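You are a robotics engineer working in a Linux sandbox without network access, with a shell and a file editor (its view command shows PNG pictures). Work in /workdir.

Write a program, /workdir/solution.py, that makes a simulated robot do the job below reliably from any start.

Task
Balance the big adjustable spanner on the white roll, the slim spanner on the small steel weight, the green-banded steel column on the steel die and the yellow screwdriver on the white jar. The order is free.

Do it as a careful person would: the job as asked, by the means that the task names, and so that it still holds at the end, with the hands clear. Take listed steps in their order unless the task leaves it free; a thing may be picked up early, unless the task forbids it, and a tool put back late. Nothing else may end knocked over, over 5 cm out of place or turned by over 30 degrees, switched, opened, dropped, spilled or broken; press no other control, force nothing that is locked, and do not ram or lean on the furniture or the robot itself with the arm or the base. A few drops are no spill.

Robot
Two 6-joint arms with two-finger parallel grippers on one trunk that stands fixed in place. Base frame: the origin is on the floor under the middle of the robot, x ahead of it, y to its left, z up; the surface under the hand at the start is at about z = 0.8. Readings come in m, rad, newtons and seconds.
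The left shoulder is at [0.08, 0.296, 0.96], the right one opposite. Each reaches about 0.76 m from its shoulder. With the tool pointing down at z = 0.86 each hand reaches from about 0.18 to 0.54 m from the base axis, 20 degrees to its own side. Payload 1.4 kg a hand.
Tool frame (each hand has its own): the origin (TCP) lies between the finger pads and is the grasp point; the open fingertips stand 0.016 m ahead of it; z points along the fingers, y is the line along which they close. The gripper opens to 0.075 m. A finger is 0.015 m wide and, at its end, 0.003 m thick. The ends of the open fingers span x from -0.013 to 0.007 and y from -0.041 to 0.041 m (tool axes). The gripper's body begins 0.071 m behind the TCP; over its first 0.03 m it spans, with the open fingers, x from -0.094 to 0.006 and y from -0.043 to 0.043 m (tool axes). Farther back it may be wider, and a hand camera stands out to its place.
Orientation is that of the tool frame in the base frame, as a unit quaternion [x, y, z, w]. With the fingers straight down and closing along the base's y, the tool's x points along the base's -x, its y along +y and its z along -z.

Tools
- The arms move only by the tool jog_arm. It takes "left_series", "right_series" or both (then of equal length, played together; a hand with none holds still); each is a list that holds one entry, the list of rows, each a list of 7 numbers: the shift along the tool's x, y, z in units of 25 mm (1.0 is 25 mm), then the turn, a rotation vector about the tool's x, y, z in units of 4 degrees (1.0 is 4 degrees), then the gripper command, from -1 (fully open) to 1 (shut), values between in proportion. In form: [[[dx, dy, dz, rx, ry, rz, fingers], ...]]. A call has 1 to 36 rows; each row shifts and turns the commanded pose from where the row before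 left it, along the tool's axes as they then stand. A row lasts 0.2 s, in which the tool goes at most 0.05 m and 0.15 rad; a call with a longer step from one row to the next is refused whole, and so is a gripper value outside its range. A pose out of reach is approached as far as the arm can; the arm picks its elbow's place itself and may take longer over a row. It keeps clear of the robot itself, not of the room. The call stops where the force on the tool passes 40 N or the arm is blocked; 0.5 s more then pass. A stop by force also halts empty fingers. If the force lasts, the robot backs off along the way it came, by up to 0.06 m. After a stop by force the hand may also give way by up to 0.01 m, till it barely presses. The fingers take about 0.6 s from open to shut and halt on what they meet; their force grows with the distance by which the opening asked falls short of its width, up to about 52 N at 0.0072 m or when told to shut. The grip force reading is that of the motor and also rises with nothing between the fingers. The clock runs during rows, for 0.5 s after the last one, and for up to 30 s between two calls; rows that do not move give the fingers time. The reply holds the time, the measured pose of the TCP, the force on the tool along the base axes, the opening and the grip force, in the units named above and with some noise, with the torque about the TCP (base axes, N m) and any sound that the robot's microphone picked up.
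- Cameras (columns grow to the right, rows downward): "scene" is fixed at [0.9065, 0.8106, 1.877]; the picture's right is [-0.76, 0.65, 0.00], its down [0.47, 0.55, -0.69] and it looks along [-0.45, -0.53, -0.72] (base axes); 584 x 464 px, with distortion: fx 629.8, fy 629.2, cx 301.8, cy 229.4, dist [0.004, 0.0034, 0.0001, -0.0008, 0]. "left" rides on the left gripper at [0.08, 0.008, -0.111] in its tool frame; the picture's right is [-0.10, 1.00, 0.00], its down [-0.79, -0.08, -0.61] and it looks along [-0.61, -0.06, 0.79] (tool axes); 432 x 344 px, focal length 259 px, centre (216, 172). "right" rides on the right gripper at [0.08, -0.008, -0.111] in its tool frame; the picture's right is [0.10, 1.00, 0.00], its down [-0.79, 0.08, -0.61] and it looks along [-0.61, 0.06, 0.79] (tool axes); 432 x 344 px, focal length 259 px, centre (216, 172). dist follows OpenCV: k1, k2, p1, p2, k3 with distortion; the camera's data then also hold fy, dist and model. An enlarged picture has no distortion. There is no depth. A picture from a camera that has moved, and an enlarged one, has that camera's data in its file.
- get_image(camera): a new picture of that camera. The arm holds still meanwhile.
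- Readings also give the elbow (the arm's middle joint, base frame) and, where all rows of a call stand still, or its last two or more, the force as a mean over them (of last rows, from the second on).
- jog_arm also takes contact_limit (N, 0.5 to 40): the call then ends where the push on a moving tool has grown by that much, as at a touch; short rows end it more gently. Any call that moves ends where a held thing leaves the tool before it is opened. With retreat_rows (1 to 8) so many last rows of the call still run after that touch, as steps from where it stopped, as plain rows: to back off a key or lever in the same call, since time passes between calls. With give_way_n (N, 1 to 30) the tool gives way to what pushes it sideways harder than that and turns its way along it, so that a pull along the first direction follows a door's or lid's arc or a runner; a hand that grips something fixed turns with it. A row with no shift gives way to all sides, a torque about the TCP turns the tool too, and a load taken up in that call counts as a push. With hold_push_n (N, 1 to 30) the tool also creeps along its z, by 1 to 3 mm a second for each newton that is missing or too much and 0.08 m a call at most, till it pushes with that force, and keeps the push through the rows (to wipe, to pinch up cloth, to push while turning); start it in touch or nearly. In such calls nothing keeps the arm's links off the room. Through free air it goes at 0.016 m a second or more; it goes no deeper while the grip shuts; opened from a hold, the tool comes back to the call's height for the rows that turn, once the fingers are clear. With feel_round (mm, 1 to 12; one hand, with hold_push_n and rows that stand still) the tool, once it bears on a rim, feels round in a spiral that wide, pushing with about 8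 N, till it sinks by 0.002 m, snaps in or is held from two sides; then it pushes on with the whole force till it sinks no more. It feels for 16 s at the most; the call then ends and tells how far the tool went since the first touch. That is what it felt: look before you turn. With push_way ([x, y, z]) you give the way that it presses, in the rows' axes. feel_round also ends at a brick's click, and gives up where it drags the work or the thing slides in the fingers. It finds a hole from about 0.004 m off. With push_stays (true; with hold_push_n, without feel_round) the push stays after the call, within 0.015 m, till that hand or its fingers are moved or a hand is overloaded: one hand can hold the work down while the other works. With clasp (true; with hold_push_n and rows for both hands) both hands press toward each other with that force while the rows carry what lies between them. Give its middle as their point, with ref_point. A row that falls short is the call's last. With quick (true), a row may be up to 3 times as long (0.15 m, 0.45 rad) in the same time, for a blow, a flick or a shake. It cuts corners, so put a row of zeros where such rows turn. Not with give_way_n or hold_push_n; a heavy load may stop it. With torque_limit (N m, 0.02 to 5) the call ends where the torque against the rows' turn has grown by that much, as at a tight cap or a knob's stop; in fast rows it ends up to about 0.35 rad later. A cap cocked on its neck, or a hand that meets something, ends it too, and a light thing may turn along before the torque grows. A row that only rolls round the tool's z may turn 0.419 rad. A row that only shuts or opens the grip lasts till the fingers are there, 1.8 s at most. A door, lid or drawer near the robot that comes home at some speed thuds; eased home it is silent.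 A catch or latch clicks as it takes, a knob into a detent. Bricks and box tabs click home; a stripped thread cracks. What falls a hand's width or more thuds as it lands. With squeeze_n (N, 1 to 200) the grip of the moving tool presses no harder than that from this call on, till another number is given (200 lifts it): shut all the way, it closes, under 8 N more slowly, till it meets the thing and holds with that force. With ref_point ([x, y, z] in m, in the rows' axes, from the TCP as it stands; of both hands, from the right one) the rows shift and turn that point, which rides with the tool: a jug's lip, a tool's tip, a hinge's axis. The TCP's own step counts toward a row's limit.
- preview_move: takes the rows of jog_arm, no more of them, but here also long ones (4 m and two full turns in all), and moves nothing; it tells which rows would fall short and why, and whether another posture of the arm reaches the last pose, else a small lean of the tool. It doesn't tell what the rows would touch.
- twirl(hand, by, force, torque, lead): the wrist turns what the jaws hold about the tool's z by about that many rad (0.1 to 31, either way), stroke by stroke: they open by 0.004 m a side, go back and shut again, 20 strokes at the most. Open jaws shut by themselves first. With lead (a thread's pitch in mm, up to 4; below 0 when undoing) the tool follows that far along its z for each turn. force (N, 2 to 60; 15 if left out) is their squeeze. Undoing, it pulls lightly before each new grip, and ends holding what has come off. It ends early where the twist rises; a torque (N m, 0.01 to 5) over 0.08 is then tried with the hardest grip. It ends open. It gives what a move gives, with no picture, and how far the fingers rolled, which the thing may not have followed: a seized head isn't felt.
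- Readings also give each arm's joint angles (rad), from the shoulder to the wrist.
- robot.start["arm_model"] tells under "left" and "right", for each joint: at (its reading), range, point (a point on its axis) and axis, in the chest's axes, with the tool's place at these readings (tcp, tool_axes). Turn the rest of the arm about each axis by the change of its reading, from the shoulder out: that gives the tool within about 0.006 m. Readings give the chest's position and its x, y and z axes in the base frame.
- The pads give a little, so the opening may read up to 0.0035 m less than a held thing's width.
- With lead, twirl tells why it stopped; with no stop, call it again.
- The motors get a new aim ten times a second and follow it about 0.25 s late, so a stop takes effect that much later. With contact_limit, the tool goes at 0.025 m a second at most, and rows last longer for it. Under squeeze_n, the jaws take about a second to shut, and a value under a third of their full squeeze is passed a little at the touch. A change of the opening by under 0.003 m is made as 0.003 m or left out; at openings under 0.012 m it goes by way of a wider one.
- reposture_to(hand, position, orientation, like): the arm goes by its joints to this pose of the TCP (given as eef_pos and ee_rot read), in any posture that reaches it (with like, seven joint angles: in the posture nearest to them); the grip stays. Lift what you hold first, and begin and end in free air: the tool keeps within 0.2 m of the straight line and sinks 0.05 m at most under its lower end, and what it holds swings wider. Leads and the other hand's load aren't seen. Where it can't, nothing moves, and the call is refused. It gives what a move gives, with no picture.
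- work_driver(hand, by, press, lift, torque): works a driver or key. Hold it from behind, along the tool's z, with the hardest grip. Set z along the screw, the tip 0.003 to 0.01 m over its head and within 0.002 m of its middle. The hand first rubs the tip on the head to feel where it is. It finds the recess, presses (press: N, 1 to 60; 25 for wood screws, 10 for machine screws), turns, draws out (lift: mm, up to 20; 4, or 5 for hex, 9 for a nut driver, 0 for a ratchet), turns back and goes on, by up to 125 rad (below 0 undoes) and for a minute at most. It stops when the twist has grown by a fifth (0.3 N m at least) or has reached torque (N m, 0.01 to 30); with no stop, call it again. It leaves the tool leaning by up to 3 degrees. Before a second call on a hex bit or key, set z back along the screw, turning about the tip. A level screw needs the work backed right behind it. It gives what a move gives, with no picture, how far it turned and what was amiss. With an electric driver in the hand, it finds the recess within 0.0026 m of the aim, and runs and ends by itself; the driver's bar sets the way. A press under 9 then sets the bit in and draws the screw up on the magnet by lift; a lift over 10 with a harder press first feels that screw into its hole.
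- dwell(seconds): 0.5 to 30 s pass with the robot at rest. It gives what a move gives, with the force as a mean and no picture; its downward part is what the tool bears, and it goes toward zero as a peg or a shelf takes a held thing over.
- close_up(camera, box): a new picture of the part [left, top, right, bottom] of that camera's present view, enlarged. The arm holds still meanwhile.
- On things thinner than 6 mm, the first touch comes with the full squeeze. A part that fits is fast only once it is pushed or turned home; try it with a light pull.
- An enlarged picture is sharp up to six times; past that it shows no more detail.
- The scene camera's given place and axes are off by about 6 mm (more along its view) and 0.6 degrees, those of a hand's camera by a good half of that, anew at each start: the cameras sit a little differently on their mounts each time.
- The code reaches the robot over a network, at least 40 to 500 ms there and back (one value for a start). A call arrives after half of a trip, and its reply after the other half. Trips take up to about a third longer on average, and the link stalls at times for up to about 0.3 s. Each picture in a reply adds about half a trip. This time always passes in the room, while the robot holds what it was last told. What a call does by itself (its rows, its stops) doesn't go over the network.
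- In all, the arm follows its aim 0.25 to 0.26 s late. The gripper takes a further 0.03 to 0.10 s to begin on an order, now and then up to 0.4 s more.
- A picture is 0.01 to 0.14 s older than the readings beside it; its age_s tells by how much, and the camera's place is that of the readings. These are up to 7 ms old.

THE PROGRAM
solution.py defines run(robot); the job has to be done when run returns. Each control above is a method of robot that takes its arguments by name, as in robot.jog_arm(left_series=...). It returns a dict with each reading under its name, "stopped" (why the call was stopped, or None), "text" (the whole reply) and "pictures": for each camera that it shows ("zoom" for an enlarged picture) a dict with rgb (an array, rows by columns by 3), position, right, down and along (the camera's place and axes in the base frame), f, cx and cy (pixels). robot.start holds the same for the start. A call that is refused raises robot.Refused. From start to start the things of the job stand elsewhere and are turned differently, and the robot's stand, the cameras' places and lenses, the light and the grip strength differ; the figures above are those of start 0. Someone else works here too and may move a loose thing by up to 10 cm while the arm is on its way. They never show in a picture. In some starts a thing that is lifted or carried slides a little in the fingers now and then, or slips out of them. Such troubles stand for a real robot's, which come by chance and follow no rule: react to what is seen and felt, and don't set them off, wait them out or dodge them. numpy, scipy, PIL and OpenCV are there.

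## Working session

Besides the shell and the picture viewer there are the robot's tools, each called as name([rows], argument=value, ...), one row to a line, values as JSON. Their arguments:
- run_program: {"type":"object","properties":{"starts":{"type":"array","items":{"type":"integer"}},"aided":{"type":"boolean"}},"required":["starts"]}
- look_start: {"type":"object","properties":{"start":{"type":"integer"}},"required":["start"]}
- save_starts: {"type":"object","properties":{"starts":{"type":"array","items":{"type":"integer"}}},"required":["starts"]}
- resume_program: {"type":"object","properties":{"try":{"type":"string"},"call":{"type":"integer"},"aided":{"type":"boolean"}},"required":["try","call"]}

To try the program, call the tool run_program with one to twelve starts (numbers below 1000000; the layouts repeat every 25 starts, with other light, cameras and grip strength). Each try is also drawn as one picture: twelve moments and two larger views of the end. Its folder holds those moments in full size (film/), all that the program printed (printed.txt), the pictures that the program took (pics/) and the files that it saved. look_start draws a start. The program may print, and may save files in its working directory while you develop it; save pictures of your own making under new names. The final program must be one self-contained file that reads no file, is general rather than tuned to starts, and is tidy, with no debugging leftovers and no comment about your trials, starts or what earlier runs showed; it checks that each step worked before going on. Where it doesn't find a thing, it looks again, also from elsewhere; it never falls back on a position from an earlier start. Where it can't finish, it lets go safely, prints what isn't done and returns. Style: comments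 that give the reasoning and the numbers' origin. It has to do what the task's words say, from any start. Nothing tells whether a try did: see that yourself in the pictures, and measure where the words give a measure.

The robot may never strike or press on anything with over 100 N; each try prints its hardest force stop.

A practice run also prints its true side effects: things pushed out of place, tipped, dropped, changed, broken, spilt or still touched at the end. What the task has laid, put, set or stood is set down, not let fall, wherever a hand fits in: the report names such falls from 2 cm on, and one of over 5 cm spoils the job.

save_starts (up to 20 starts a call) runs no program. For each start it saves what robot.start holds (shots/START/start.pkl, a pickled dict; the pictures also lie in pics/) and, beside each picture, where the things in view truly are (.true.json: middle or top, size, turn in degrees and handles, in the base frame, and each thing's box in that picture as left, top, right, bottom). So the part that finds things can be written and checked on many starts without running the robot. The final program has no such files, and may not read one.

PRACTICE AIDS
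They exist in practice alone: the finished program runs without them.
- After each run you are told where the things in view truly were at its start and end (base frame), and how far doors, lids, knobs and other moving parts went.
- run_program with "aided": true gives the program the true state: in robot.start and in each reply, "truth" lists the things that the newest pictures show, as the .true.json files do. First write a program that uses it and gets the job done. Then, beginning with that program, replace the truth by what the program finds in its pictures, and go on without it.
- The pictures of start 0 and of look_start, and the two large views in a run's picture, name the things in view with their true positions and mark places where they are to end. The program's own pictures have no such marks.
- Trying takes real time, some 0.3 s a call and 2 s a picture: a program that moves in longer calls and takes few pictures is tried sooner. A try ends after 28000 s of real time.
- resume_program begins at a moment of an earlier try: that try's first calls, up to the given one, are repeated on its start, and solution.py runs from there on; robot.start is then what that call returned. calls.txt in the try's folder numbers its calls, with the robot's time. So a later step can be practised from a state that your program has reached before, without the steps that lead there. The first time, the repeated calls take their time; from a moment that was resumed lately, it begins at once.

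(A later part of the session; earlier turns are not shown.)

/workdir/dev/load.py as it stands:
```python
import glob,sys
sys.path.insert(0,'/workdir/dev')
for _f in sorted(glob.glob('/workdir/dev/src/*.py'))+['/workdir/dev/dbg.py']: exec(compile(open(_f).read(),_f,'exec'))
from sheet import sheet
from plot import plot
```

```bash
cd /workdir; cat dev/src/55_eyes.py dev/src/60_job.py
```

```text
# ---------------------------------------------------------------------------------------------
# Keeping track of the things.

CLEAR = .4       # share of a thing's edges beyond which no other thing is mistaken for it
CERTAIN = .55    # and from which no better fit need be sought
BETTER = .07     # a gain in that share which mere freedom of movement does not bring
PROMISING = .26  # a seeker's score that is worth a closer look: what a half hidden thing reaches
# What is allowed for before each look (mm and degrees, in the thing's axes): first a little, so
# that a slightly wrong fit does not stick, then more if the thing is not seen clearly.
ON_BENCH = sigmas((2, 2, 0), (0, 0, 1)), sigmas((7, 7, 0), (0, 0, 3))
RAISED = sigmas((2, 2, 1), (.5, 1, 1)), sigmas((6, 6, 3), (2, 4, 4))
IN_HAND = sigmas((1.5, .1, .5), (.1, 1, .2)), sigmas((12, .3, 3), (.5, 10, 1))
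FALLEN = sigmas((4, 4, 1), (1, 1, 2))


class Eyes:
    def __init__(self, robot, world):
        self.robot, self.world = robot, world
        self.scene = View('scene', robot.start['pictures']['scene'])     # kept for its geometry
        self.handled = set()     # tools that have been lifted, and so may have fallen anyhow

    def shapes(self, name):
        return [SHAPES[name], TURNED_OVER[name]] if name in TURNED_OVER and name in self.handled else [SHAPES[name]]

    def overview(self):
        """The scene, twice as sharp as in one picture, and a mask of the seams between its quarters."""
        width, height = self.scene.size.tolist()
        tiles = [self.robot.close_up(camera='scene', box=[u, v, u + width // 2, v + height // 2])['pictures']['zoom']
                 for v in (0, height // 2) for u in (0, width // 2)]
        picture, seams = mosaic(tiles)
        return View('scene', picture), seams

    def closer(self, view, names):
        """An enlarged picture of the named things in a view, or None if they are outside it."""
        outlines = self.world.outlines(view, names, self.world.x)
        if not outlines:
            return None
        if view.camera == 'scene':       # the overview counts twice as many pixels as the camera
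            return enlarged(self.robot, self.scene, self.scene.pixels(np.vstack([o.C for o in outlines.values()])), 6)
        return enlarged(self.robot, view, np.vstack([o.uv for o in outlines.values()]))

    def allow(self, name, much):
        world = self.world
        if world.holder[name]:
            world.loosen(name, IN_HAND[much], at(inv(world.in_hand(name)), PAD))
        else:
            flat = world.thing(name)[2, 3] < BENCH + SHAPES[name].rest + 4 * MM
            world.loosen(name, (ON_BENCH if flat else RAISED)[much])

    def check(self, view, names):
        """Learns from a view, fitting the named things afresh.  Gives the outlines of all that it should show."""
        world = self.world
        for name in names:
            self.allow(name, 0)
        outlines = world.observe(view)
        for name in names:
            if name in outlines and outlines[name].quality < CLEAR and not world.holder[name]:
                saved = world.save()
                self.allow(name, 1)
                again = world.observe(view, [name]).get(name)
                if again and again.quality > max(outlines[name].quality, SEEN) + BETTER:
                    outlines[name] = again
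                else:
                    world.restore(saved)
        return outlines

    def cross_check(self, view, name, names):
        """Fits a held tool in its hand's view, and then with the other named things in the scene camera's.

        A hand's camera judges distance only by size, to some 2 %, and may see no more of the tool
        than a plain shank.  A second line of sight settles how the tool lies in the fingers.
        """
        world = self.world
        closer, before, results = self.closer(self.scene, names), world.save(), []
        # Most likely it lies as it did.  If it has slid, either camera may be the one to find it again.
        for finder in [None] + [each for each in (closer, view) if each]:
            world.restore(before)
            if finder:
                self.allow(name, 1)
                world.observe(finder, [name])
                self.allow(name, 0)
            sightings = list(world.observe(view, [name]).items())
            if closer:
                world.loosen_along(name, .02 * (inv(world.in_hand(name)) @ world.lens(view.camera))[:3, 3])
                sightings += world.observe(closer, names).items()
            qualities = [outline.quality for other, outline in sightings if other == name]
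            results.append((sum(qualities) - 2 * BETTER * bool(finder), world.save(), sightings))
            if min(qualities, default=0) > CLEAR:
                break
        _, state, sightings = max(results, key=lambda result: result[0])
        world.restore(state)
        return sightings

    def confirm(self, view, name, T, doubt):
        """Tries in an enlarged picture whether a thing is at about T.  Gives the fit's quality and the world with it.

        A spanner's straight middle fits nearly as well end for end or face down, so all these are
        tried, and tried once more from where the best of them came to lie.
        """
        world, before = self.world, self.world.save()
        world.put(name, T, doubt)
        closer = self.closer(view, [name])
        ways = list(itertools.product(self.shapes(name), (0, math.pi) if name in (BIG, SLIM) else (0,)))
        quality, best = SEEN, None
        for _ in range(2 if closer else 0):
            for shape, turn in ways:
                world.restore(before)
                world.shape[name] = shape
                world.put(name, T @ pose(rot(turn * Z)), doubt)
                outline = world.observe(closer, [name]).get(name)
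                if outline and outline.shown > .4 and outline.quality > quality and outline.rightly_painted():
                    quality, best, fitted = outline.quality, world.save(), world.thing(name)
            if not best:
                break
            T = fitted
        world.restore(before)
        return quality, best

    def chances(self, name, area):
        """How a thing may lie, in the order of trying: area, poses over the spot, their doubt, and a handicap."""
        shape = SHAPES[name]
        if name not in self.handled:
            return [(area, [lie(shape)], sigmas((4, 4, .3), (.3, .3, 2)), 0)]
        # A fallen tool may lean on something.  It may also lie on its support, where from one
        # side it looks much as if it lay on the bench behind; so that is tried first.
        leaning = [lie(shape, sign * pitch * DEG) for pitch in (10, 20, 30, 42) for sign in (1, -1)]
        chances = [(area, [lie(shape)], FALLEN, 0), (area, leaning, sigmas((5, 5, 4), (5, 5, 3)), BETTER)]
        if SUPPORT[name] in self.world.anchor:
            middle = self.world.thing(SUPPORT[name])[:2, 3]
            reach = abs(HANDLING[name].balance) + SHAPES[SUPPORT[name]].radius
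            on_top = lie(shape, 0, SHAPES[SUPPORT[name]].top)
            chances.insert(0, (np.array([middle - reach, middle + reach]), [on_top], FALLEN, BETTER))
        return chances

    def search(self, view, name, area, blind=0):
        """Seeks a thing in the part of a view that no known thing explains.  True if it is found."""
        world, mask = self.world, self.world.taken(view) | blind
        yaws = np.arange(0, 180 if name == COLUMN else 360, 3) * DEG if name in SUPPORT else [0.]
        merit, best = CLEAR, None
        for part, lies, doubt, handicap in self.chances(name, area):
            if merit >= CERTAIN:
                break
            seeker, tried = Seeker(world, view, part, mask), []
            places = [place for face, lying in itertools.product(self.shapes(name), lies)
                      for place in seeker.places(face, lying, yaws)]
            for score, T in sorted(places, key=lambda place: -place[0]):
                # No spot is tried more than twice, lest something that looks alike crowd out the thing itself.
                crowded = sum(norm(T[:2, 3] - spot) < 50 * MM for spot in tried) >= 2
                if score > PROMISING and merit < CERTAIN and len(tried) < 6 and not crowded:
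                    tried.append(T[:2, 3])
                    quality, found = self.confirm(view, name, T, doubt)
                    if quality - handicap > merit:
                        merit, best = quality - handicap, found
        if best:
            world.restore(best)
        return bool(best)


# ---------------------------------------------------------------------------------------------
# The job.

OVER_ALL = .95   # a height of the TCP at which the fingers clear even the screwdriver on its jar
# The most striking things are sought first; what they cover then cannot mislead the search for the rest.
FINDING_ORDER = JAR, DRIVER, ROLL, DIE, BIG, COLUMN, SLIM, WEIGHT
MOST_ATTEMPTS = 8                # for one tool; a slip or a thing that was moved uses one up


class Missing(Trouble):
    def __init__(self, name):
        super().__init__('the %s is not seen where it was' % name)
        self.name = name


@contextlib.contextmanager
def reported():
    """Reports a trouble, after which the work goes on."""
    try:
        yield
    except Trouble as trouble:
        print(trouble)


class Job:
    def __init__(self, robot):
        self.robot, self.world = robot, World(robot.start)
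        self.eyes, self.planner = Eyes(robot, self.world), Planner(self.world)
        self.arms = {hand: Arm(robot, self.world, hand) for hand in SIDE}
        self.last_seen = {}      # the last pose of each thing that has since been lifted or lost
        self.doubted = set()     # things that may not be where the scene camera has them
        self.vain_scans = collections.Counter()

    def go(self, arm, q, least=0.):
        if q is None:
            raise OutOfReach(arm.hand)
        arm.travel(self.planner.route(arm.hand, arm.q, q, arm.load, least), .1 if arm.load else .18)

    def park(self, arm):
        if abs(arm.q - PARKED).max() > .15:
            self.go(arm, PARKED, OVER_ALL)

    def prepare(self, arm):
        """Parks an arm, and there finds its camera's true place from the fingers against the bright floor."""
        raised = self.planner.above(arm.hand, arm.tool, max(0., .97 - arm.tool[2, 3]))
        arm.travel([arm.q, raised, np.r_[raised[0], PARKED[1:]], PARKED], .18)
        view = arm.view()
        outline = self.world.observe(view, [FINGERS])[FINGERS]
        self.world.observe(enlarged(self.robot, view, outline.uv[outline.P[:, 2] > -25 * MM]), [FINGERS], search=False)

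    # -- Looking

    def look(self, arm, names, covered=False):
        """Makes sure through a hand's camera that the named things, and those near them, are where expected.

        The last named is looked at enlarged, too.  With `covered`, the held tool may hide it.
        """
        world, view = self.world, arm.view()
        sightings = list(self.eyes.check(view, names).items())
        near = [name for name, outline in sightings
                if outline.shown > .6 and norm(world.thing(name)[:2, 3] - arm.tool[:2, 3]) < .15]
        closer = self.eyes.closer(view, names[-1:])
        if closer:
            sightings += world.observe(closer, search=False).items()
        if arm.load:
            sightings += self.eyes.cross_check(view, arm.load, names)
        if covered:
            names = [name for name, outline in sightings if name in names and outline.shown > .35]
        for name in names + near:
            quality = max([0] + [outline.quality for other, outline in sightings if other == name])
            # A tool that has been moved along itself still shows many of its edges in place.
            if quality < (SEEN - CHANCE if name not in names else CLEAR if name in SUPPORT else SEEN):
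                self.doubted.add(name)
                raise Missing(name)

    def lose(self, name):
        if name in self.world.anchor:
            self.last_seen[name] = self.world.thing(name)
            del self.world.anchor[name]
        self.doubted.discard(name)

    def find(self, name, view, area=WORK_AREA, blind=0):
        """Seeks a thing in a view: first where it was last, then all over the area."""
        if name in self.last_seen:
            quality, found = self.eyes.confirm(view, name, self.last_seen[name], RAISED[0])
            if quality > CLEAR:
                self.world.restore(found)
        if name in self.world.anchor or self.eyes.search(view, name, area, blind):
            self.planner.note_free_ground(name)

    def scan(self, name):
        """Takes the hands' cameras over the bench, for a thing that is hidden from the scene camera."""
        spots = [np.array(spot) for spot in itertools.product((.56, .38), (.15, -.1, .4, -.35, -.58))]
        if name in self.last_seen:
            last = self.last_seen[name][:2, 3]
            spots = [last] + sorted(spots, key=lambda spot: norm(spot - last))
        for spot in spots:
            arm, other = (self.arms[hand] for hand in sorted(SIDE, key=lambda hand: norm(spot - SHOULDER[hand][:2])))
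            out = spot - SHOULDER[arm.hand][:2]
            self.park(other)
            arm.set_fingers(75 * MM)
            self.go(arm, self.planner.viewpoint(arm.hand, on_bench(spot, math.atan2(out[1], out[0])) @ pose(DOWN), .19), OVER_ALL)
            view = arm.view()
            self.world.observe(view)
            for missing in FINDING_ORDER:
                if missing not in self.world.anchor:
                    self.find(missing, view, np.array([spot - .2, spot + .2]))
            if name in self.world.anchor:
                break
        else:
            self.vain_scans[name] += 1
        self.park(arm)

    def inspect(self):
        """With the hands clear, checks on every thing, and finds those that are not known."""
        for arm in self.arms.values():
            self.park(arm)
        view, seams = self.eyes.overview()
        outlines = self.eyes.check(view, list(self.world.anchor))
        for name in FINDING_ORDER:
            if name not in outlines or outlines[name].quality < CLEAR:
                self.lose(name)
        # A doubted thing that seems not to have moved may be misjudged from here; a hand's camera decides.
        disputed, self.doubted = self.doubted & set(self.world.anchor), set()
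        for name in FINDING_ORDER:
            if name not in self.world.anchor:
                self.find(name, view, blind=seams)
        for name in sorted(disputed):
            self.lose(name)
            self.scan(name)
        for name in FINDING_ORDER:
            while name not in self.world.anchor and self.vain_scans[name] < 2:
                self.scan(name)

    def balanced(self, name):
        """Whether the tool was last seen lying level, at the height of its support's top and across it."""
        world, support = self.world, SUPPORT[name]
        if name not in world.anchor or support not in world.anchor or world.holder[name]:
            return False
        T = world.thing(name)
        x, y, z = (inv(resting_pose(name, world.thing(support), heading(T))) @ T)[:3, 3]
        return math.hypot(x, y) < SHAPES[support].radius + 5 * MM and abs(z) < 10 * MM and abs(T[2, 0]) < .17

    # -- Handling

    def pick(self, move):
        arm, name, world, how = self.arms[move.hold.hand], move.name, self.world, HANDLING[move.name]

        def grasp(up):
            return shift(up * Z) @ world.thing(name) @ move.hold.grasp

        arm.set_fingers(how.opening)
        self.go(arm, self.planner.viewpoint(arm.hand, grasp(0), .14), OVER_ALL)
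        self.look(arm, [name])
        self.go(arm, self.planner.viewpoint(arm.hand, grasp(0), .07))
        self.look(arm, [name])
        self.go(arm, self.planner.above(arm.hand, grasp(0), RISE + 12 * MM))
        for up in RISE, 8 * MM:
            arm.descend(grasp(up), 1.5 * MM)
            self.look(arm, [name])
        # The slim spanner is so thin that the fingertips have to feel for the bench.
        arm.touch(grasp(0), beyond=8 * MM * (name == SLIM))
        arm.grip(0)
        if abs(arm.opening - how.width) > 5 * MM:
            raise Trouble('the fingers shut to %.0f mm at the %s' % (arm.opening / MM, name))
        self.eyes.handled.add(name)
        self.last_seen[name] = world.thing(name)
        held = squared(name, inv(world.thing(name)) @ arm.tool)
        world.put(name, arm.tool @ inv(held), sigmas((1, .4, 1), (.5, 1, .7)), arm.hand)
        arm.load = name
        self.look(arm, [name])
        arm.rise(RISE - 5 * MM)

    def release(self, arm):
        """Opens, first a little so that the tool is still fenced in, and goes straight up."""
        name = arm.load
        arm.grip(arm.opening + 7 * MM)
        self.world.put(name, self.world.thing(name), sigmas((1.5, 1.5, 1.5), (3, 2.5, 1.5)))
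        arm.load = None
        arm.grip(HANDLING[name].opening + 4 * MM)
        arm.rise(2 * SHAPES[name].rest + 20 * MM)

    def place(self, arm, yaw):
        name, world, support = arm.load, self.world, SUPPORT[arm.load]

        def resting(up):
            return shift(up * Z) @ resting_pose(name, world.thing(support), yaw) @ inv(world.in_hand(name))

        def measure():
            """How far the tool is beside its place, above it, and off the level."""
            self.look(arm, [name, support], covered=True)
            error = (arm.tool - resting(0))[:3, 3]
            return norm(error[:2]), error[2], abs(world.thing(name)[2, 0])

        # The held tool would hide a narrow support, so the first look at it is from one side.
        aside = 25 * MM * np.sign(world.lens(arm.hand)[1, 3]) * (name in (SLIM, COLUMN))
        self.go(arm, self.planner.viewpoint(arm.hand, resting(0), 35 * MM, aside), resting(20 * MM)[2, 3])
        self.look(arm, [name, support])
        self.go(arm, self.planner.above(arm.hand, resting(0), RISE))
        arm.descend(resting(16 * MM), 1.5 * MM)
        measure()
        # The die's top, the smallest, is 5 mm in radius; this leaves more than half of each top in hand.
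        allowed = {BIG: 5, SLIM: 3, COLUMN: 2, DRIVER: 4}[name] * MM
        contact = -.5 * MM
        for _ in range(5):
            arm.descend(resting(contact + 6.5 * MM), .4 * allowed)
            if measure()[0] > .6 * allowed:
                arm.descend(resting(contact + 5.5 * MM), .4 * allowed)
            touched = arm.touch(resting(contact))
            miss, height, slope = measure()
            if miss < allowed and slope < 5 * DEG and height < contact + (4 if touched else 2) * MM:
                break
            if touched:          # pressing on makes the soft arm slide, so the next try stops higher
                contact = min(height, contact + 3.5 * MM, 6 * MM)
            arm.rise(10 * MM)
        else:
            raise Trouble('the %s does not come to rest over the %s' % (name, support))
        self.release(arm)
        self.go(arm, self.planner.viewpoint(arm.hand, resting_pose(name, world.thing(support), yaw) @ inv(world.thing(name)) @ arm.tool, 25 * MM))
        self.look(arm, [name])

    def lay_down(self, arm, end):
        name, world = arm.load, self.world

        def lying(up):
            return shift(up * Z) @ end @ inv(world.in_hand(name))

        self.go(arm, self.planner.above(arm.hand, lying(0), RISE))
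        self.eyes.check(arm.view(), [name])
        arm.descend(lying(8 * MM), 3 * MM)
        arm.touch(lying(0), beyond=10 * MM)
        self.release(arm)

    def hold(self, arm):
        held = inv(self.world.in_hand(arm.load))
        return Hold(0., arm.hand, held, held)

    def carry_out(self, move):
        arm, name, world = self.arms[move.hold.hand], move.name, self.world
        self.pick(move)
        if not move.final:
            return self.lay_down(arm, move.end)
        for _ in range(3):
            try:
                return self.place(arm, heading(move.end))
            except Missing as missing:
                if not arm.load or missing.name == name:
                    raise
                # Something has been moved.  It is sought with the tool still in hand, and the way planned anew.
                arm.rise(max(0., world.thing(SUPPORT[name])[2, 3] + SHAPES[SUPPORT[name]].top + .045 - arm.tool[2, 3]))
                self.lose(missing.name)
                last = self.last_seen[missing.name][:2, 3]
                area = np.array([last - .13, last + .13])
                self.find(missing.name, arm.view(), area)
                if missing.name not in world.anchor:
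                    view, seams = self.eyes.overview()
                    self.find(missing.name, view, area, seams)
                if missing.name not in world.anchor:
                    raise
                moves = self.planner.moves(name, None, [self.hold(arm)], set(world.anchor) - {name})
                if not moves or moves[0].cost > AWKWARD:
                    raise
                move = min(moves, key=lambda move: move.cost + norm(rotvec(move.end[:3, :3].T @ world.thing(name)[:3, :3])))
        raise Trouble('the things round the %s keep changing' % SUPPORT[name])

    def free_hand(self, arm):
        """Lays down whatever a hand still holds, and brings the hand up clear of the things."""
        world = self.world
        for _ in range(3):
            if arm.load and arm.opening > 6 * MM:
                with reported():
                    arm.rise(15 * MM)
                    move = self.planner.stopover(arm.load, None, [self.hold(arm)])
                    self.lay_down(arm, move.end if move else self.last_seen[arm.load])
        if arm.load:             # it has slipped out, and is looked for on the bench below
            T = world.thing(arm.load)
            world.put(arm.load, on_bench(T[:2, 3], heading(T)) @ lie(SHAPES[arm.load]), ON_BENCH[1] + sigmas(1, 1))
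            self.lose(arm.load)
            arm.load = None
        if arm.fingers > .99 and arm.opening > 2 * MM:
            arm.grip(arm.opening + 12 * MM)
        arm.rise(min(45 * MM, OVER_ALL - arm.tool[2, 3]))
        # The trouble may have come of a wrong idea of the arm's errors, so they are measured anew.
        for kind in 'base', 'joints', 'drift':
            world.loosen((arm.hand, kind), ARM_ERRORS[kind] / 2)

    def run(self):
        """Works till all tools are seen balanced or nothing more can be done.  Gives those that are not."""
        for arm in self.arms.values():
            with reported():
                self.prepare(arm)
        attempts, todo = collections.Counter(), list(SUPPORT)
        for _ in range(MOST_ATTEMPTS * len(SUPPORT) + 1):
            with reported():
                self.inspect()
                todo = [name for name in SUPPORT if not self.balanced(name)]
                ready = [name for name in todo
                         if {name, SUPPORT[name]} <= set(self.world.anchor) and attempts[name] < MOST_ATTEMPTS]
                if not ready:
                    break
                move = self.planner.next_move(ready)
                if move is None:         # a closer look may yet show a way
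                    self.doubted.update(ready)
                    attempts.update({name: MOST_ATTEMPTS // 2 for name in ready})
                    continue
                attempts[move.name] += 1
                try:
                    self.carry_out(move)
                except Trouble as trouble:
                    print('%s: %s' % (move.name, trouble))
                    self.free_hand(self.arms[move.hold.hand])
        return todo


def run(robot):
    todo = Job(robot).run()
    for name in todo:
        print('Not done: the %s is not balanced on the %s.' % (name, SUPPORT[name]))
    if not todo:
        print('All four tools were seen balanced on their supports, with the hands clear.')
```

```bash
cd /workdir; cat dev/hook.py; cat dev/mk.sh dev/lg.sh; sh dev/mk.sh; (timeout 550 python dev/mock.py 4 5 1 .3 > /tmp/m45.txt 2>&1 &) ; timeout 550 python dev/mock.py 3 1 1 .3 > /tmp/m31.txt 2>&1; sleep 5; tail -n 30 /tmp/m31.txt; tail -n 30 /tmp/m45.txt
```

```text
# dev only: logging
LOG=open('log.txt','w'); IMS=[]; TRUTH={}; CALLS=[0]; REC=[]; CUR=[None]
def note(*a): print('[%d]'%CALLS[0],*a,file=LOG,flush=True)
class Spy:
    def __init__(s,r): s.r=r; s.start=r.start; s.Refused=r.Refused
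    def __getattr__(s,k):
        f=getattr(s.r,k)
        def g(**kw):
            CALLS[0]+=1; r=f(**kw); s.last=r
            for t in r.get('truth',None) or []:
                if t['name'] in TRUE:
                    n=TRUE[t['name']]; o=TRUTH.get(n)
                    if o and norm(np.subtract(o['centre'],t['centre']))>.004 and not any(a.load==n for a in JOB[0].arms.values()): note('* TRUE',n,o['centre'],o['yaw'],'->',t['centre'],t['yaw'],'tilt',t['tilt'])
                    TRUTH[n]=t
            if r.get('stopped'): note('* STOPPED',r['stopped'][:70],'tcp z %.0f'%max([a.tool[2,3]*1e3*bool(a.load) for a in JOB[0].arms.values()]))
            if 'heard' in r['text']: note('* SOUND',[l for l in r['text'].split('\n') if 'heard' in l])
            return r
        return g
def rel6(T): return np.r_[T[:3,3]*1e3,rotvec(T[:3,:3])/DEG]
def wrap(cls,name):
    def deco(f):
        old=getattr(cls,name); setattr(cls,name,lambda s,*a,**k: f(old,s,*a,**k))
    return deco
NOBS=[0]
@wrap(World,'observe')
def _(old,s,view,names=None,search=True):
    new=not hasattr(view,'id'); NOBS[0]+=1
    if new:
        view.id=len(IMS); IMS.append(0); st={k:(v.copy() if hasattr(v,'copy') else v) for k,v in s.__dict__.items() if k!='shape'}
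        REC.append((len(IMS)-1,st,view.camera,dict(rgb=cv2.imencode('.png',view.rgb)[1],f=view.f,cx=view.centre[0]+.5,cy=view.centre[1]+.5,position=view.given[:3,3],right=view.given[:3,0],down=view.given[:3,1],along=view.given[:3,2]),names,search,dict(TRUTH)))
    o=old(s,view,names,search); q=max([x.quality for x in o.values()]+[0])
    if new or q>IMS[view.id]: IMS[view.id]=q; cv2.imwrite('v%03d.jpg'%view.id,draw(view,o,text=str(view.id))[...,::-1])
    for n,x in o.items(): QS[n]=max(QS.get(n,0),x.quality)
    return o
QS={}
def state(s,arm):
    w=s.world; m=CUR[0]; t=''
    if m is not None and m.name in w.anchor:
        n=m.name; T=w.thing(n); su=SUPPORT[n]
        if su in w.anchor and norm(T[:2,3]-w.thing(su)[:2,3])<.09 and T[2,3]>.83:
            t+='rest '+str(rel6(inv(resting_pose(n,w.thing(su),heading(T)))@T)[:5])
            if n in TRUTH and su in TRUTH:
                a=TRUTH[n]; d=rot(-a['yaw']*DEG*Z)@(np.array(TRUTH[su]['centre'])-a['centre'])*1e3; t+=' true %.1f,%.1f z%.0f t%s'%(d[0]-HANDLING[n].balance*1e3,d[1],a['centre'][2]*1e3,a['tilt'])
        elif not w.holder[n]: t+='grasp '+str(rel6(inv(T)@arm.tool@inv(m.hold.grasp)))
        if w.holder[n]: t+=' inhand '+str(rel6(m.hold.held@w.in_hand(n)))
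    return t
@wrap(Job,'look')
def _(old,s,arm,names,*a,**k):
    QS.clear()
    try: return old(s,arm,names,*a,**k)
    finally: note('  v%d'%(len(IMS)-1),state(s,arm),'w%.1f'%(arm.opening*1e3),' '.join('%s %.2f'%(n[:3],v) for n,v in QS.items() if n in names or v<SEEN))
@wrap(Eyes,'cross_check')
def _(old,s,view,name,names):
    arm=JOB[0].arms[s.world.holder[name]]; b=rel6(CUR[0].hold.held@s.world.in_hand(name)); n0=NOBS[0]; r=old(s,view,name,names); a=rel6(CUR[0].hold.held@s.world.in_hand(name))
    note('* SLID' if abs(a-b)[[0,2,4]].max()>5.5 else '    x','n%d'%(NOBS[0]-n0),b,' '.join('%s %.2f/%.2f'%(n[:3],o.quality,o.shown) for n,o in r)); return r
@wrap(Job,'carry_out')
def _(old,s,m):
    CUR[0]=m; g=m.hold.grasp; z=g[:3,2]; fl=int(g[0,0]>0)
    note('* MOVE %s %s f%d g%d l%d t%d %.1f%s'%(m.name[:4],m.hold.hand,fl,round(at(g,PAD)[0]*1e3),round(math.asin(z[0])/DEG*(-1)**fl),round(math.atan2(z[1],-z[2])/DEG),m.cost,'' if m.final else ' RELAY'))
    try: return old(s,m)
    except Trouble as e: note('* TROUBLE',str(e)[:90]); raise
@wrap(Job,'release')
def _(old,s,arm):
    note('* REL',state(s,arm),'lag',(arm.reading-arm.command)[:3,3]*1e3); return old(s,arm)
def moved(old,s,T,*a,**k):
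    c=CALLS[0]; r=old(s,T,*a,**k); note('    %s %s n=%d err'%(old.__name__,r or '',CALLS[0]-c),(s.tool[:3,3]-T[:3,3])*1e3,'lag',(s.reading[:3,3]-s.command[:3,3])*1e3); return r
wrap(Arm,'descend')(moved); wrap(Arm,'touch')(moved)
@wrap(Eyes,'confirm')
def _(old,s,view,name,T,doubt):
    QS.clear(); r=old(s,view,name,T,doubt); e=''
    if name in TRUTH: e='off %.0f'%(norm(T[:2,3]-TRUTH[name]['centre'][:2])*1e3)
    note('  confirm' if r[1] else '* confirm',view.camera,name[:4],'v%d'%(len(IMS)-1),'%.2f'%QS.get(name,0),'OK' if r[1] else 'no',T[:3,3]*1e3,e); return r
@wrap(Job,'scan')
def _(old,s,name): note('* SCAN',name); return old(s,name)
@wrap(Job,'inspect')
def _(old,s):
    QS.clear(); r=old(s); note('  inspect',' '.join('%s %.2f%s'%(n[:3],QS.get(n,0),'B'*bool(n in SUPPORT and s.balanced(n))) for n in SHAPES)); return r
JOB=[None]; MOVES=[]
@wrap(Arm,'play')
def _(old,s,poses):
    try: return old(s,poses)
    finally: MOVES.append((CALLS[0],s.hand,s.load,[inverse(s.hand,T) for T in poses],s.q.copy(),sys._getframe(2).f_code.co_name+'/'+sys._getframe(3).f_code.co_name,s.robot.last.get(s.hand+'_joint angles'),s.robot.last.get(s.hand+'_ft_force'),s.robot.last.get('time_s')))
@wrap(Job,'run')
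def _(old,s): JOB[0]=s; return old(s)
_run=run
def run(robot):
    import traceback
    if robot.start.get('time_s',0)>1:
        robot.start['pictures']={c:robot.get_image(camera=c)['pictures'][c] for c in('scene','left','right')}
        old=Eyes.__init__
        def init(s,*a): old(s,*a); s.handled=set(SUPPORT)
        Eyes.__init__=init
    try: _run(Spy(robot))
    except Exception: note(traceback.format_exc()); print(traceback.format_exc()[-400:])
    pickle.dump(REC,open('rec.pkl','wb')); pickle.dump(MOVES,open('moves.pkl','wb'))
cd /workdir; cat dev/src/*.py dev/dbg.py dev/hook.py $1 > solution.py
# key lines of a run's log
for d in "$@"; do echo "== $d"; grep -h -B2 '\* REL' $d/log.txt | grep -v '^--' > /tmp/rel.txt; grep -h '\] \*\|inspect\|Traceback\|Error' $d/log.txt | sed 's/ inhand.*//; s/  */ /g' | cut -c1-150; done
MOVED roll
MOVED die
All four tools were seen balanced on their supports, with the hands clear.
3 1 150s [341] {'adj': 0.6, 'sli': 0.2, 'col': 0.4, 'scr': 0.6}
```

```bash
cd /workdir; sleep 120; cat /tmp/m45.txt; sh dev/lg.sh /tmp/mock/3_1 /tmp/mock/4_5 | head -120
```

```text
MOVED adjustable spanner
adjustable spanner: the adjustable spanner is not seen where it was
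SLIDE adjustable spanner
MOVED weight
MOVED jar
MOVED column
column: the column is not seen where it was
All four tools were seen balanced on their supports, with the hands clear.
4 5 262s [442] {'adj': 2.2, 'sli': 0.8, 'col': 1.0, 'scr': 1.7}
== /tmp/mock/3_1
[21] inspect adj 0.00 sli 0.00 col 0.00 scr 0.00 rol 0.00 wei 0.69 die 0.00 jar 0.00
[21] * MOVE adju right f1 g12 l0 t0 0.0
[55] * TRUE roll [0.368, -0.298, 0.8] 0 -> [0.419, -0.302, 0.8] 3 tilt 0
[85] * REL rest [-0.2 0.1 0.6 1. 0.7] true 0.0,-0.9 z847 t1
[96] inspect adj 0.51B sli 0.45 col 0.54 scr 0.74 rol 0.86 wei 0.63 die 0.60 jar 0.62
[96] * MOVE scre left f1 g-50 l5 t0 0.2
[161] * REL rest [-0.2 -0. -0.3 -0.2 0.9] true -0.1,0.8 z901 t1
[172] inspect adj 0.52B sli 0.45 col 0.54 scr 0.77B rol 0.86 wei 0.64 die 0.60 jar 0.64
[172] * MOVE colu right f0 g18 l35 t0 3.2
[195] * TRUE die [0.519, -0.097, 0.8] 0 -> [0.47, -0.106, 0.8] 0 tilt 0
[210] * confirm right die v82 0.09 no [ 523.7 -105.2 800. ] off 54
[215] * confirm scene die v83 0.07 no [ 523.7 -105.2 800. ] off 54
[247] * REL rest [ 0.1 0.3 1. 0.8 -0.6] true 0.0,0.0 z874 t1
[258] inspect adj 0.52B sli 0.45 col 0.49B scr 0.79B rol 0.86 wei 0.64 die 0.65 jar 0.64
[258] * MOVE slim left f1 g-14 l30 t0 1.0
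[330] * REL rest [-0.1 0.1 0.9 0.4 0.9] true 0.8,0.0 z849 t2
[341] inspect adj 0.52B sli 0.55B col 0.49B scr 0.78B rol 0.87 wei 0.76 die 0.66 jar 0.64
== /tmp/mock/4_5
[17] * confirm scene adju v11 0.19 no [445. -12.5 807.5] off 397
[18] * confirm scene adju v12 0.13 no [ 337.5 -422.5 807.5] off 41
[21] * confirm scene slim v15 0.24 no [ 327.5 -407.5 803.7] off 401
[23] * confirm scene slim v17 0.23 no [ 317.5 -410. 803.7] off 405
[24] * confirm scene slim v18 0.18 no [467.5 -27.5 803.7] off 47
[25] * SCAN adjustable spanner
[53] inspect adj 0.51 sli 0.00 col 0.00 scr 0.00 rol 0.00 wei 0.00 die 0.00 jar 0.00
[53] * MOVE adju right f1 g12 l30 t0 1.3
[60] * TRUE adjustable spanner [0.315, -0.388, 0.808] 102 -> [0.365, -0.32, 0.808] 116 tilt 0
[66] * TROUBLE the adjustable spanner is not seen where it was
[73] * confirm scene adju v38 0.04 no [ 327. -378.3 807.6] off 70
[76] * confirm scene adju v41 0.15 no [ 395. -350. 807.5] off 42
[77] * confirm scene adju v42 0.17 no [ 402.5 -370. 807.5] off 62
[77] inspect adj 0.17 sli 0.00 col 0.00 scr 0.00 rol 0.00 wei 0.00 die 0.00 jar 0.00
[77] * MOVE adju right f1 g12 l30 t0 1.5
[134] * REL rest [ 1.2 -2.6 0.8 0.3 0.7] true -0.8,1.8 z847 t1
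[146] inspect adj 0.54B sli 0.52 col 0.61 scr 0.73 rol 0.87 wei 0.60 die 0.60 jar 0.65
[146] * MOVE slim right f0 g28 l5 t0 0.1
[185] * TRUE weight [0.459, -0.144, 0.8] 0 -> [0.508, -0.122, 0.8] 6 tilt 0
[248] * REL rest [0. 0. 5.7 0. 0.3] true -1.1,-0.9 z848 t4
[259] inspect adj 0.55B sli 0.47B col 0.60 scr 0.73 rol 0.87 wei 0.77 die 0.61 jar 0.66
[259] * MOVE scre left f0 g-50 l10 t16 2.3
[290] * TRUE jar [0.45, 0.093, 0.8] 0 -> [0.489, 0.123, 0.8] 14 tilt 0
[297] * confirm left jar v112 0.06 no [455.7 100.3 799.6] off 40
[328] * REL rest [ 0.1 -0.1 0.2 0.3 -0.1] true -0.3,-2.0 z902 t0
[339] inspect adj 0.55B sli 0.46B col 0.61 scr 0.77B rol 0.87 wei 0.77 die 0.60 jar 0.54
[339] * MOVE colu right f0 g18 l10 t0 0.1
[343] * TRUE column [0.51, -0.407, 0.807] -178 -> [0.486, -0.382, 0.807] -159 tilt 0
[345] * TROUBLE the column is not seen where it was
[351] * SCAN column
[355] inspect adj 0.00B sli 0.00B col 0.56 scr 0.00B rol 0.00 wei 0.00 die 0.00 jar 0.00
[355] * MOVE colu right f0 g18 l0 t0 0.3
[418] * REL rest [ 0.1 -0.2 1.9 -0.7 0.3] true 0.2,-1.0 z874 t1
[430] * confirm scene colu v162 0.36 no [ 454.3 -312.8 876.2] off 15
[433] * confirm scene colu v165 0.25 no [ 440. -440. 807.] off 116
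[434] * confirm scene colu v166 0.26 no [ 440. -440. 807.] off 116
[435] * confirm scene colu v167 0.18 no [ 447.5 -387.5 832.5] off 64
[436] * confirm scene colu v168 0.19 no [ 447.5 -387.5 832.5] off 64
[437] * confirm scene colu v169 0.24 no [ 455. -312.5 856.6] off 15
[438] * confirm scene colu v170 0.22 no [ 457.5 -332.5 844.3] off 15
[438] * SCAN column
[442] inspect adj 0.00B sli 0.00B col 0.60B scr 0.00B rol 0.00 wei 0.00 die 0.00 jar 0.00
```

resume_program(try="runs/019_start104", call=284, aided=true)

```text
start 104: the program ran to its end; ended at 769 s after 181 calls; force stops 0; side effects: none; picture: runs/021_start104/film.png
truly, at the start (base frame, m): adjustable spanner middle [0.315, -0.388, 0.808], turned 102.0 degrees; label roll middle [0.509, -0.601, 0.82], turned 90.0 degrees; spanner middle [0.421, -0.018, 0.804], turned -22.0 degrees; test weight middle [0.459, -0.144, 0.823], turned 53.0 degrees; green-banded steel column middle [0.51, -0.407, 0.807], turned -178.0 degrees; pellet die middle [0.444, -0.324, 0.833], turned 166.0 degrees; flat screwdriver middle [0.54, -0.026, 0.815], turned -90.0 degrees; blending jar middle [0.45, 0.093, 0.842], turned 180.0 degrees; pen middle [0.63, -0.226, 0.805], turned -90.0 degrees; computer mouse middle [0.689, 0.268, 0.819], turned -75.0 degrees; middle monitor panel middle [0.738, -0.342, 1.04], turned to -0.1 degrees (shut -4.0, open 18.0)
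truly, at the end (base frame, m): adjustable spanner middle [0.534, -0.611, 0.846], turned 160.0 degrees; label roll middle [0.509, -0.601, 0.82], turned 90.0 degrees; spanner middle [0.46, -0.15, 0.848], turned 102.0 degrees; test weight middle [0.459, -0.144, 0.823], turned 53.0 degrees; green-banded steel column middle [0.443, -0.324, 0.873], turned -89.0 degrees; pellet die middle [0.444, -0.324, 0.833], turned 166.0 degrees; flat screwdriver middle [0.436, 0.066, 0.9], turned -119.0 degrees; blending jar middle [0.45, 0.093, 0.842], turned 180.0 degrees
truly, parts that move: middle monitor panel turns from -4 (shut) to 18 (open) degrees: -0.1 at the start, -0.1 to -0.1 on the way, -0.1 at the end; columns drawer slides from 0 (shut) to 380 (open) mm: 0 at the start, 0 to 0 on the way, 0 at the end
slim spanner: the slim spanner is not seen where it was
All four tools were seen balanced on their supports, with the hands clear.
```

```bash
cd /workdir; sh dev/lg.sh runs/021_start104; grep -n 'confirm' runs/021_start104/log.txt | head -50
```

```text
== runs/021_start104
[14] * confirm scene scre v8 0.13 no [470.6 127.8 900.5] off 71
[15] * confirm scene scre v9 0.10 no [495.6 130.3 900.5] off 88
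[18] * confirm scene scre v12 0.34 no [242.5 82.5 815.5] off 194
[19] * confirm scene scre v13 0.35 no [250. 195. 815.5] off 226
[20] * confirm scene scre v14 0.35 no [242.5 95. 815.5] off 196
[21] * confirm scene scre v15 0.34 no [245. 205. 815.5] off 236
[23] * confirm scene scre v17 0.30 no [460. 40. 830.8] off 35
[24] * confirm scene scre v18 0.35 no [240. 92.5 848. ] off 198
[25] * confirm scene scre v19 0.34 no [235. 105. 879.1] off 205
[26] * confirm scene scre v20 0.31 no [247.5 195. 831.8] off 228
[27] * confirm scene scre v21 0.35 no [245. 210. 847.9] off 239
[29] * confirm scene roll v23 0.23 no [ 477.5 -562.5 800. ] off 50
[30] * confirm scene roll v24 0.13 no [237.5 190. 800. ] off 836
[31] * confirm scene roll v25 0.12 no [220. 290. 800.] off 937
[32] * confirm scene roll v26 0.13 no [220. 150. 800.] off 805
[33] * confirm scene roll v27 0.14 no [220. 220. 800.] off 870
[36] * confirm scene colu v30 0.22 no [ 416. -317.9 873. ] off 60
[37] * confirm scene colu v31 0.22 no [ 416. -317.9 873. ] off 60
[38] * confirm scene colu v32 0.38 no [ 617.5 -227.5 807. ] off 214
[40] * confirm scene colu v34 0.39 no [ 617.5 -227.5 807. ] off 214
[42] * confirm scene colu v36 0.36 no [ 470. -195. 807.] off 171
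[43] * confirm scene colu v37 0.35 no [ 470. -195. 807.] off 171
[47] * confirm scene colu v41 0.27 no [ 430. -352.5 832.5] off 26
[48] * confirm scene colu v42 0.14 no [ 462.5 -752.5 819.8] off 388
[49] * confirm scene colu v43 0.18 no [ 432.5 -747.5 856.6] off 383
[51] * confirm scene weig v45 0.21 no [235. 207.5 800. ] off 417
[53] * confirm scene weig v47 0.23 no [240. 187.5 800. ] off 397
[54] * confirm scene weig v48 0.18 no [602.5 412.5 800. ] off 575
[54] inspect adj 0.00B sli 0.00 col 0.00 scr 0.00B rol 0.00 wei 0.18 die 0.00 jar 0.00
[54] * MOVE slim right f1 g-14 l0 t0 0.0
[60] * TROUBLE the slim spanner is not seen where it was
[66] * SCAN slim spanner
[69] * confirm right slim v55 0.17 no [ 467.6 -184.2 804.5] off 35
[80] inspect adj 0.00B sli 0.60B col 0.00 scr 0.00B rol 0.00 wei 0.00 die 0.00 jar 0.00
[80] * MOVE colu right f0 g38 l-10 t-8 7.9
[167] * REL rest [-0.6 -0.1 3.8 -0.1 -0.4] true 0.0,0.0 z873 t175
[178] inspect adj 0.58B sli 0.61B col 0.44B scr 0.73B rol 0.85 wei 0.73 die 0.63 jar 0.79
1:[11]   confirm scene jar v5 0.62 OK [442.5  87.5 800. ] off 9
2:[12]   confirm scene scre v6 0.54 OK [428.1  57.8 900.5] off 11
3:[13]   confirm scene scre v7 0.52 OK [433.1  67.8 900.5] off 3
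4:[14] * confirm scene scre v8 0.13 no [470.6 127.8 900.5] off 71
5:[15] * confirm scene scre v9 0.10 no [495.6 130.3 900.5] off 88
6:[16]   confirm scene scre v10 0.39 OK [467.5  35.  815.5] off 44
7:[17]   confirm scene scre v11 0.39 OK [460.   22.5 815.5] off 50
8:[18] * confirm scene scre v12 0.34 no [242.5  82.5 815.5] off 194
9:[19] * confirm scene scre v13 0.35 no [250.  195.  815.5] off 226
10:[20] * confirm scene scre v14 0.35 no [242.5  95.  815.5] off 196
11:[21] * confirm scene scre v15 0.34 no [245.  205.  815.5] off 236
12:[22]   confirm scene scre v16 0.41 OK [462.5  42.5 831.8] off 35
13:[23] * confirm scene scre v17 0.30 no [460.   40.  830.8] off 35
14:[24] * confirm scene scre v18 0.35 no [240.   92.5 848. ] off 198
15:[25] * confirm scene scre v19 0.34 no [235.  105.  879.1] off 205
16:[26] * confirm scene scre v20 0.31 no [247.5 195.  831.8] off 228
17:[27] * confirm scene scre v21 0.35 no [245.  210.  847.9] off 239
18:[28]   confirm scene roll v22 0.47 OK [ 492.5 -607.5  800. ] off 18
19:[29] * confirm scene roll v23 0.23 no [ 477.5 -562.5  800. ] off 50
20:[30] * confirm scene roll v24 0.13 no [237.5 190.  800. ] off 836
21:[31] * confirm scene roll v25 0.12 no [220. 290. 800.] off 937
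22:[32] * confirm scene roll v26 0.13 no [220. 150. 800.] off 805
23:[33] * confirm scene roll v27 0.14 no [220. 220. 800.] off 870
24:[34]   confirm scene die v28 0.58 OK [ 432.5 -330.   800. ] off 13
25:[35]   confirm scene adju v29 0.63 OK [ 515.7 -615.7  847.5] off 19
26:[36] * confirm scene colu v30 0.22 no [ 416.  -317.9  873. ] off 60
27:[37] * confirm scene colu v31 0.22 no [ 416.  -317.9  873. ] off 60
28:[38] * confirm scene colu v32 0.38 no [ 617.5 -227.5  807. ] off 214
29:[39]   confirm scene colu v33 0.44 OK [ 440.  -372.5  807. ] off 15
30:[40] * confirm scene colu v34 0.39 no [ 617.5 -227.5  807. ] off 214
31:[41]   confirm scene colu v35 0.44 OK [ 440.  -372.5  807. ] off 15
32:[42] * confirm scene colu v36 0.36 no [ 470. -195.  807.] off 171
33:[43] * confirm scene colu v37 0.35 no [ 470. -195.  807.] off 171
34:[44]   confirm scene colu v38 0.33 OK [ 600.  -190.   844.3] off 229
35:[45]   confirm scene colu v39 0.33 OK [ 600.  -190.   844.3] off 229
36:[46]   confirm scene colu v40 0.49 OK [ 435.  -362.5  819.8] off 18
37:[47] * confirm scene colu v41 0.27 no [ 430.  -352.5  832.5] off 26
38:[48] * confirm scene colu v42 0.14 no [ 462.5 -752.5  819.8] off 388
39:[49] * confirm scene colu v43 0.18 no [ 432.5 -747.5  856.6] off 383
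40:[50]   confirm scene slim v44 0.57 OK [ 467.5 -185.   803.7] off 36
41:[51] * confirm scene weig v45 0.21 no [235.  207.5 800. ] off 417
42:[52]   confirm scene weig v46 0.48 OK [ 447.5 -150.   800. ] off 13
43:[53] * confirm scene weig v47 0.23 no [240.  187.5 800. ] off 397
44:[54] * confirm scene weig v48 0.18 no [602.5 412.5 800. ] off 575
51:[69] * confirm right slim v55 0.17 no [ 467.6 -184.2  804.5] off 35
52:[70]   confirm right slim v56 0.60 OK [ 449.9 -155.3  849.7] off 11
53:[71]   confirm right slim v57 0.60 OK [ 449.9 -157.8  849.7] off 13
54:[72]   confirm right slim v58 0.44 OK [ 482.6 -154.2  803.7] off 23
55:[73]   confirm right slim v59 0.44 OK [ 482.6 -154.2  803.7] off 23
56:[74]   confirm right slim v60 0.59 OK [ 560.1 -209.2  860.5] off 116
```

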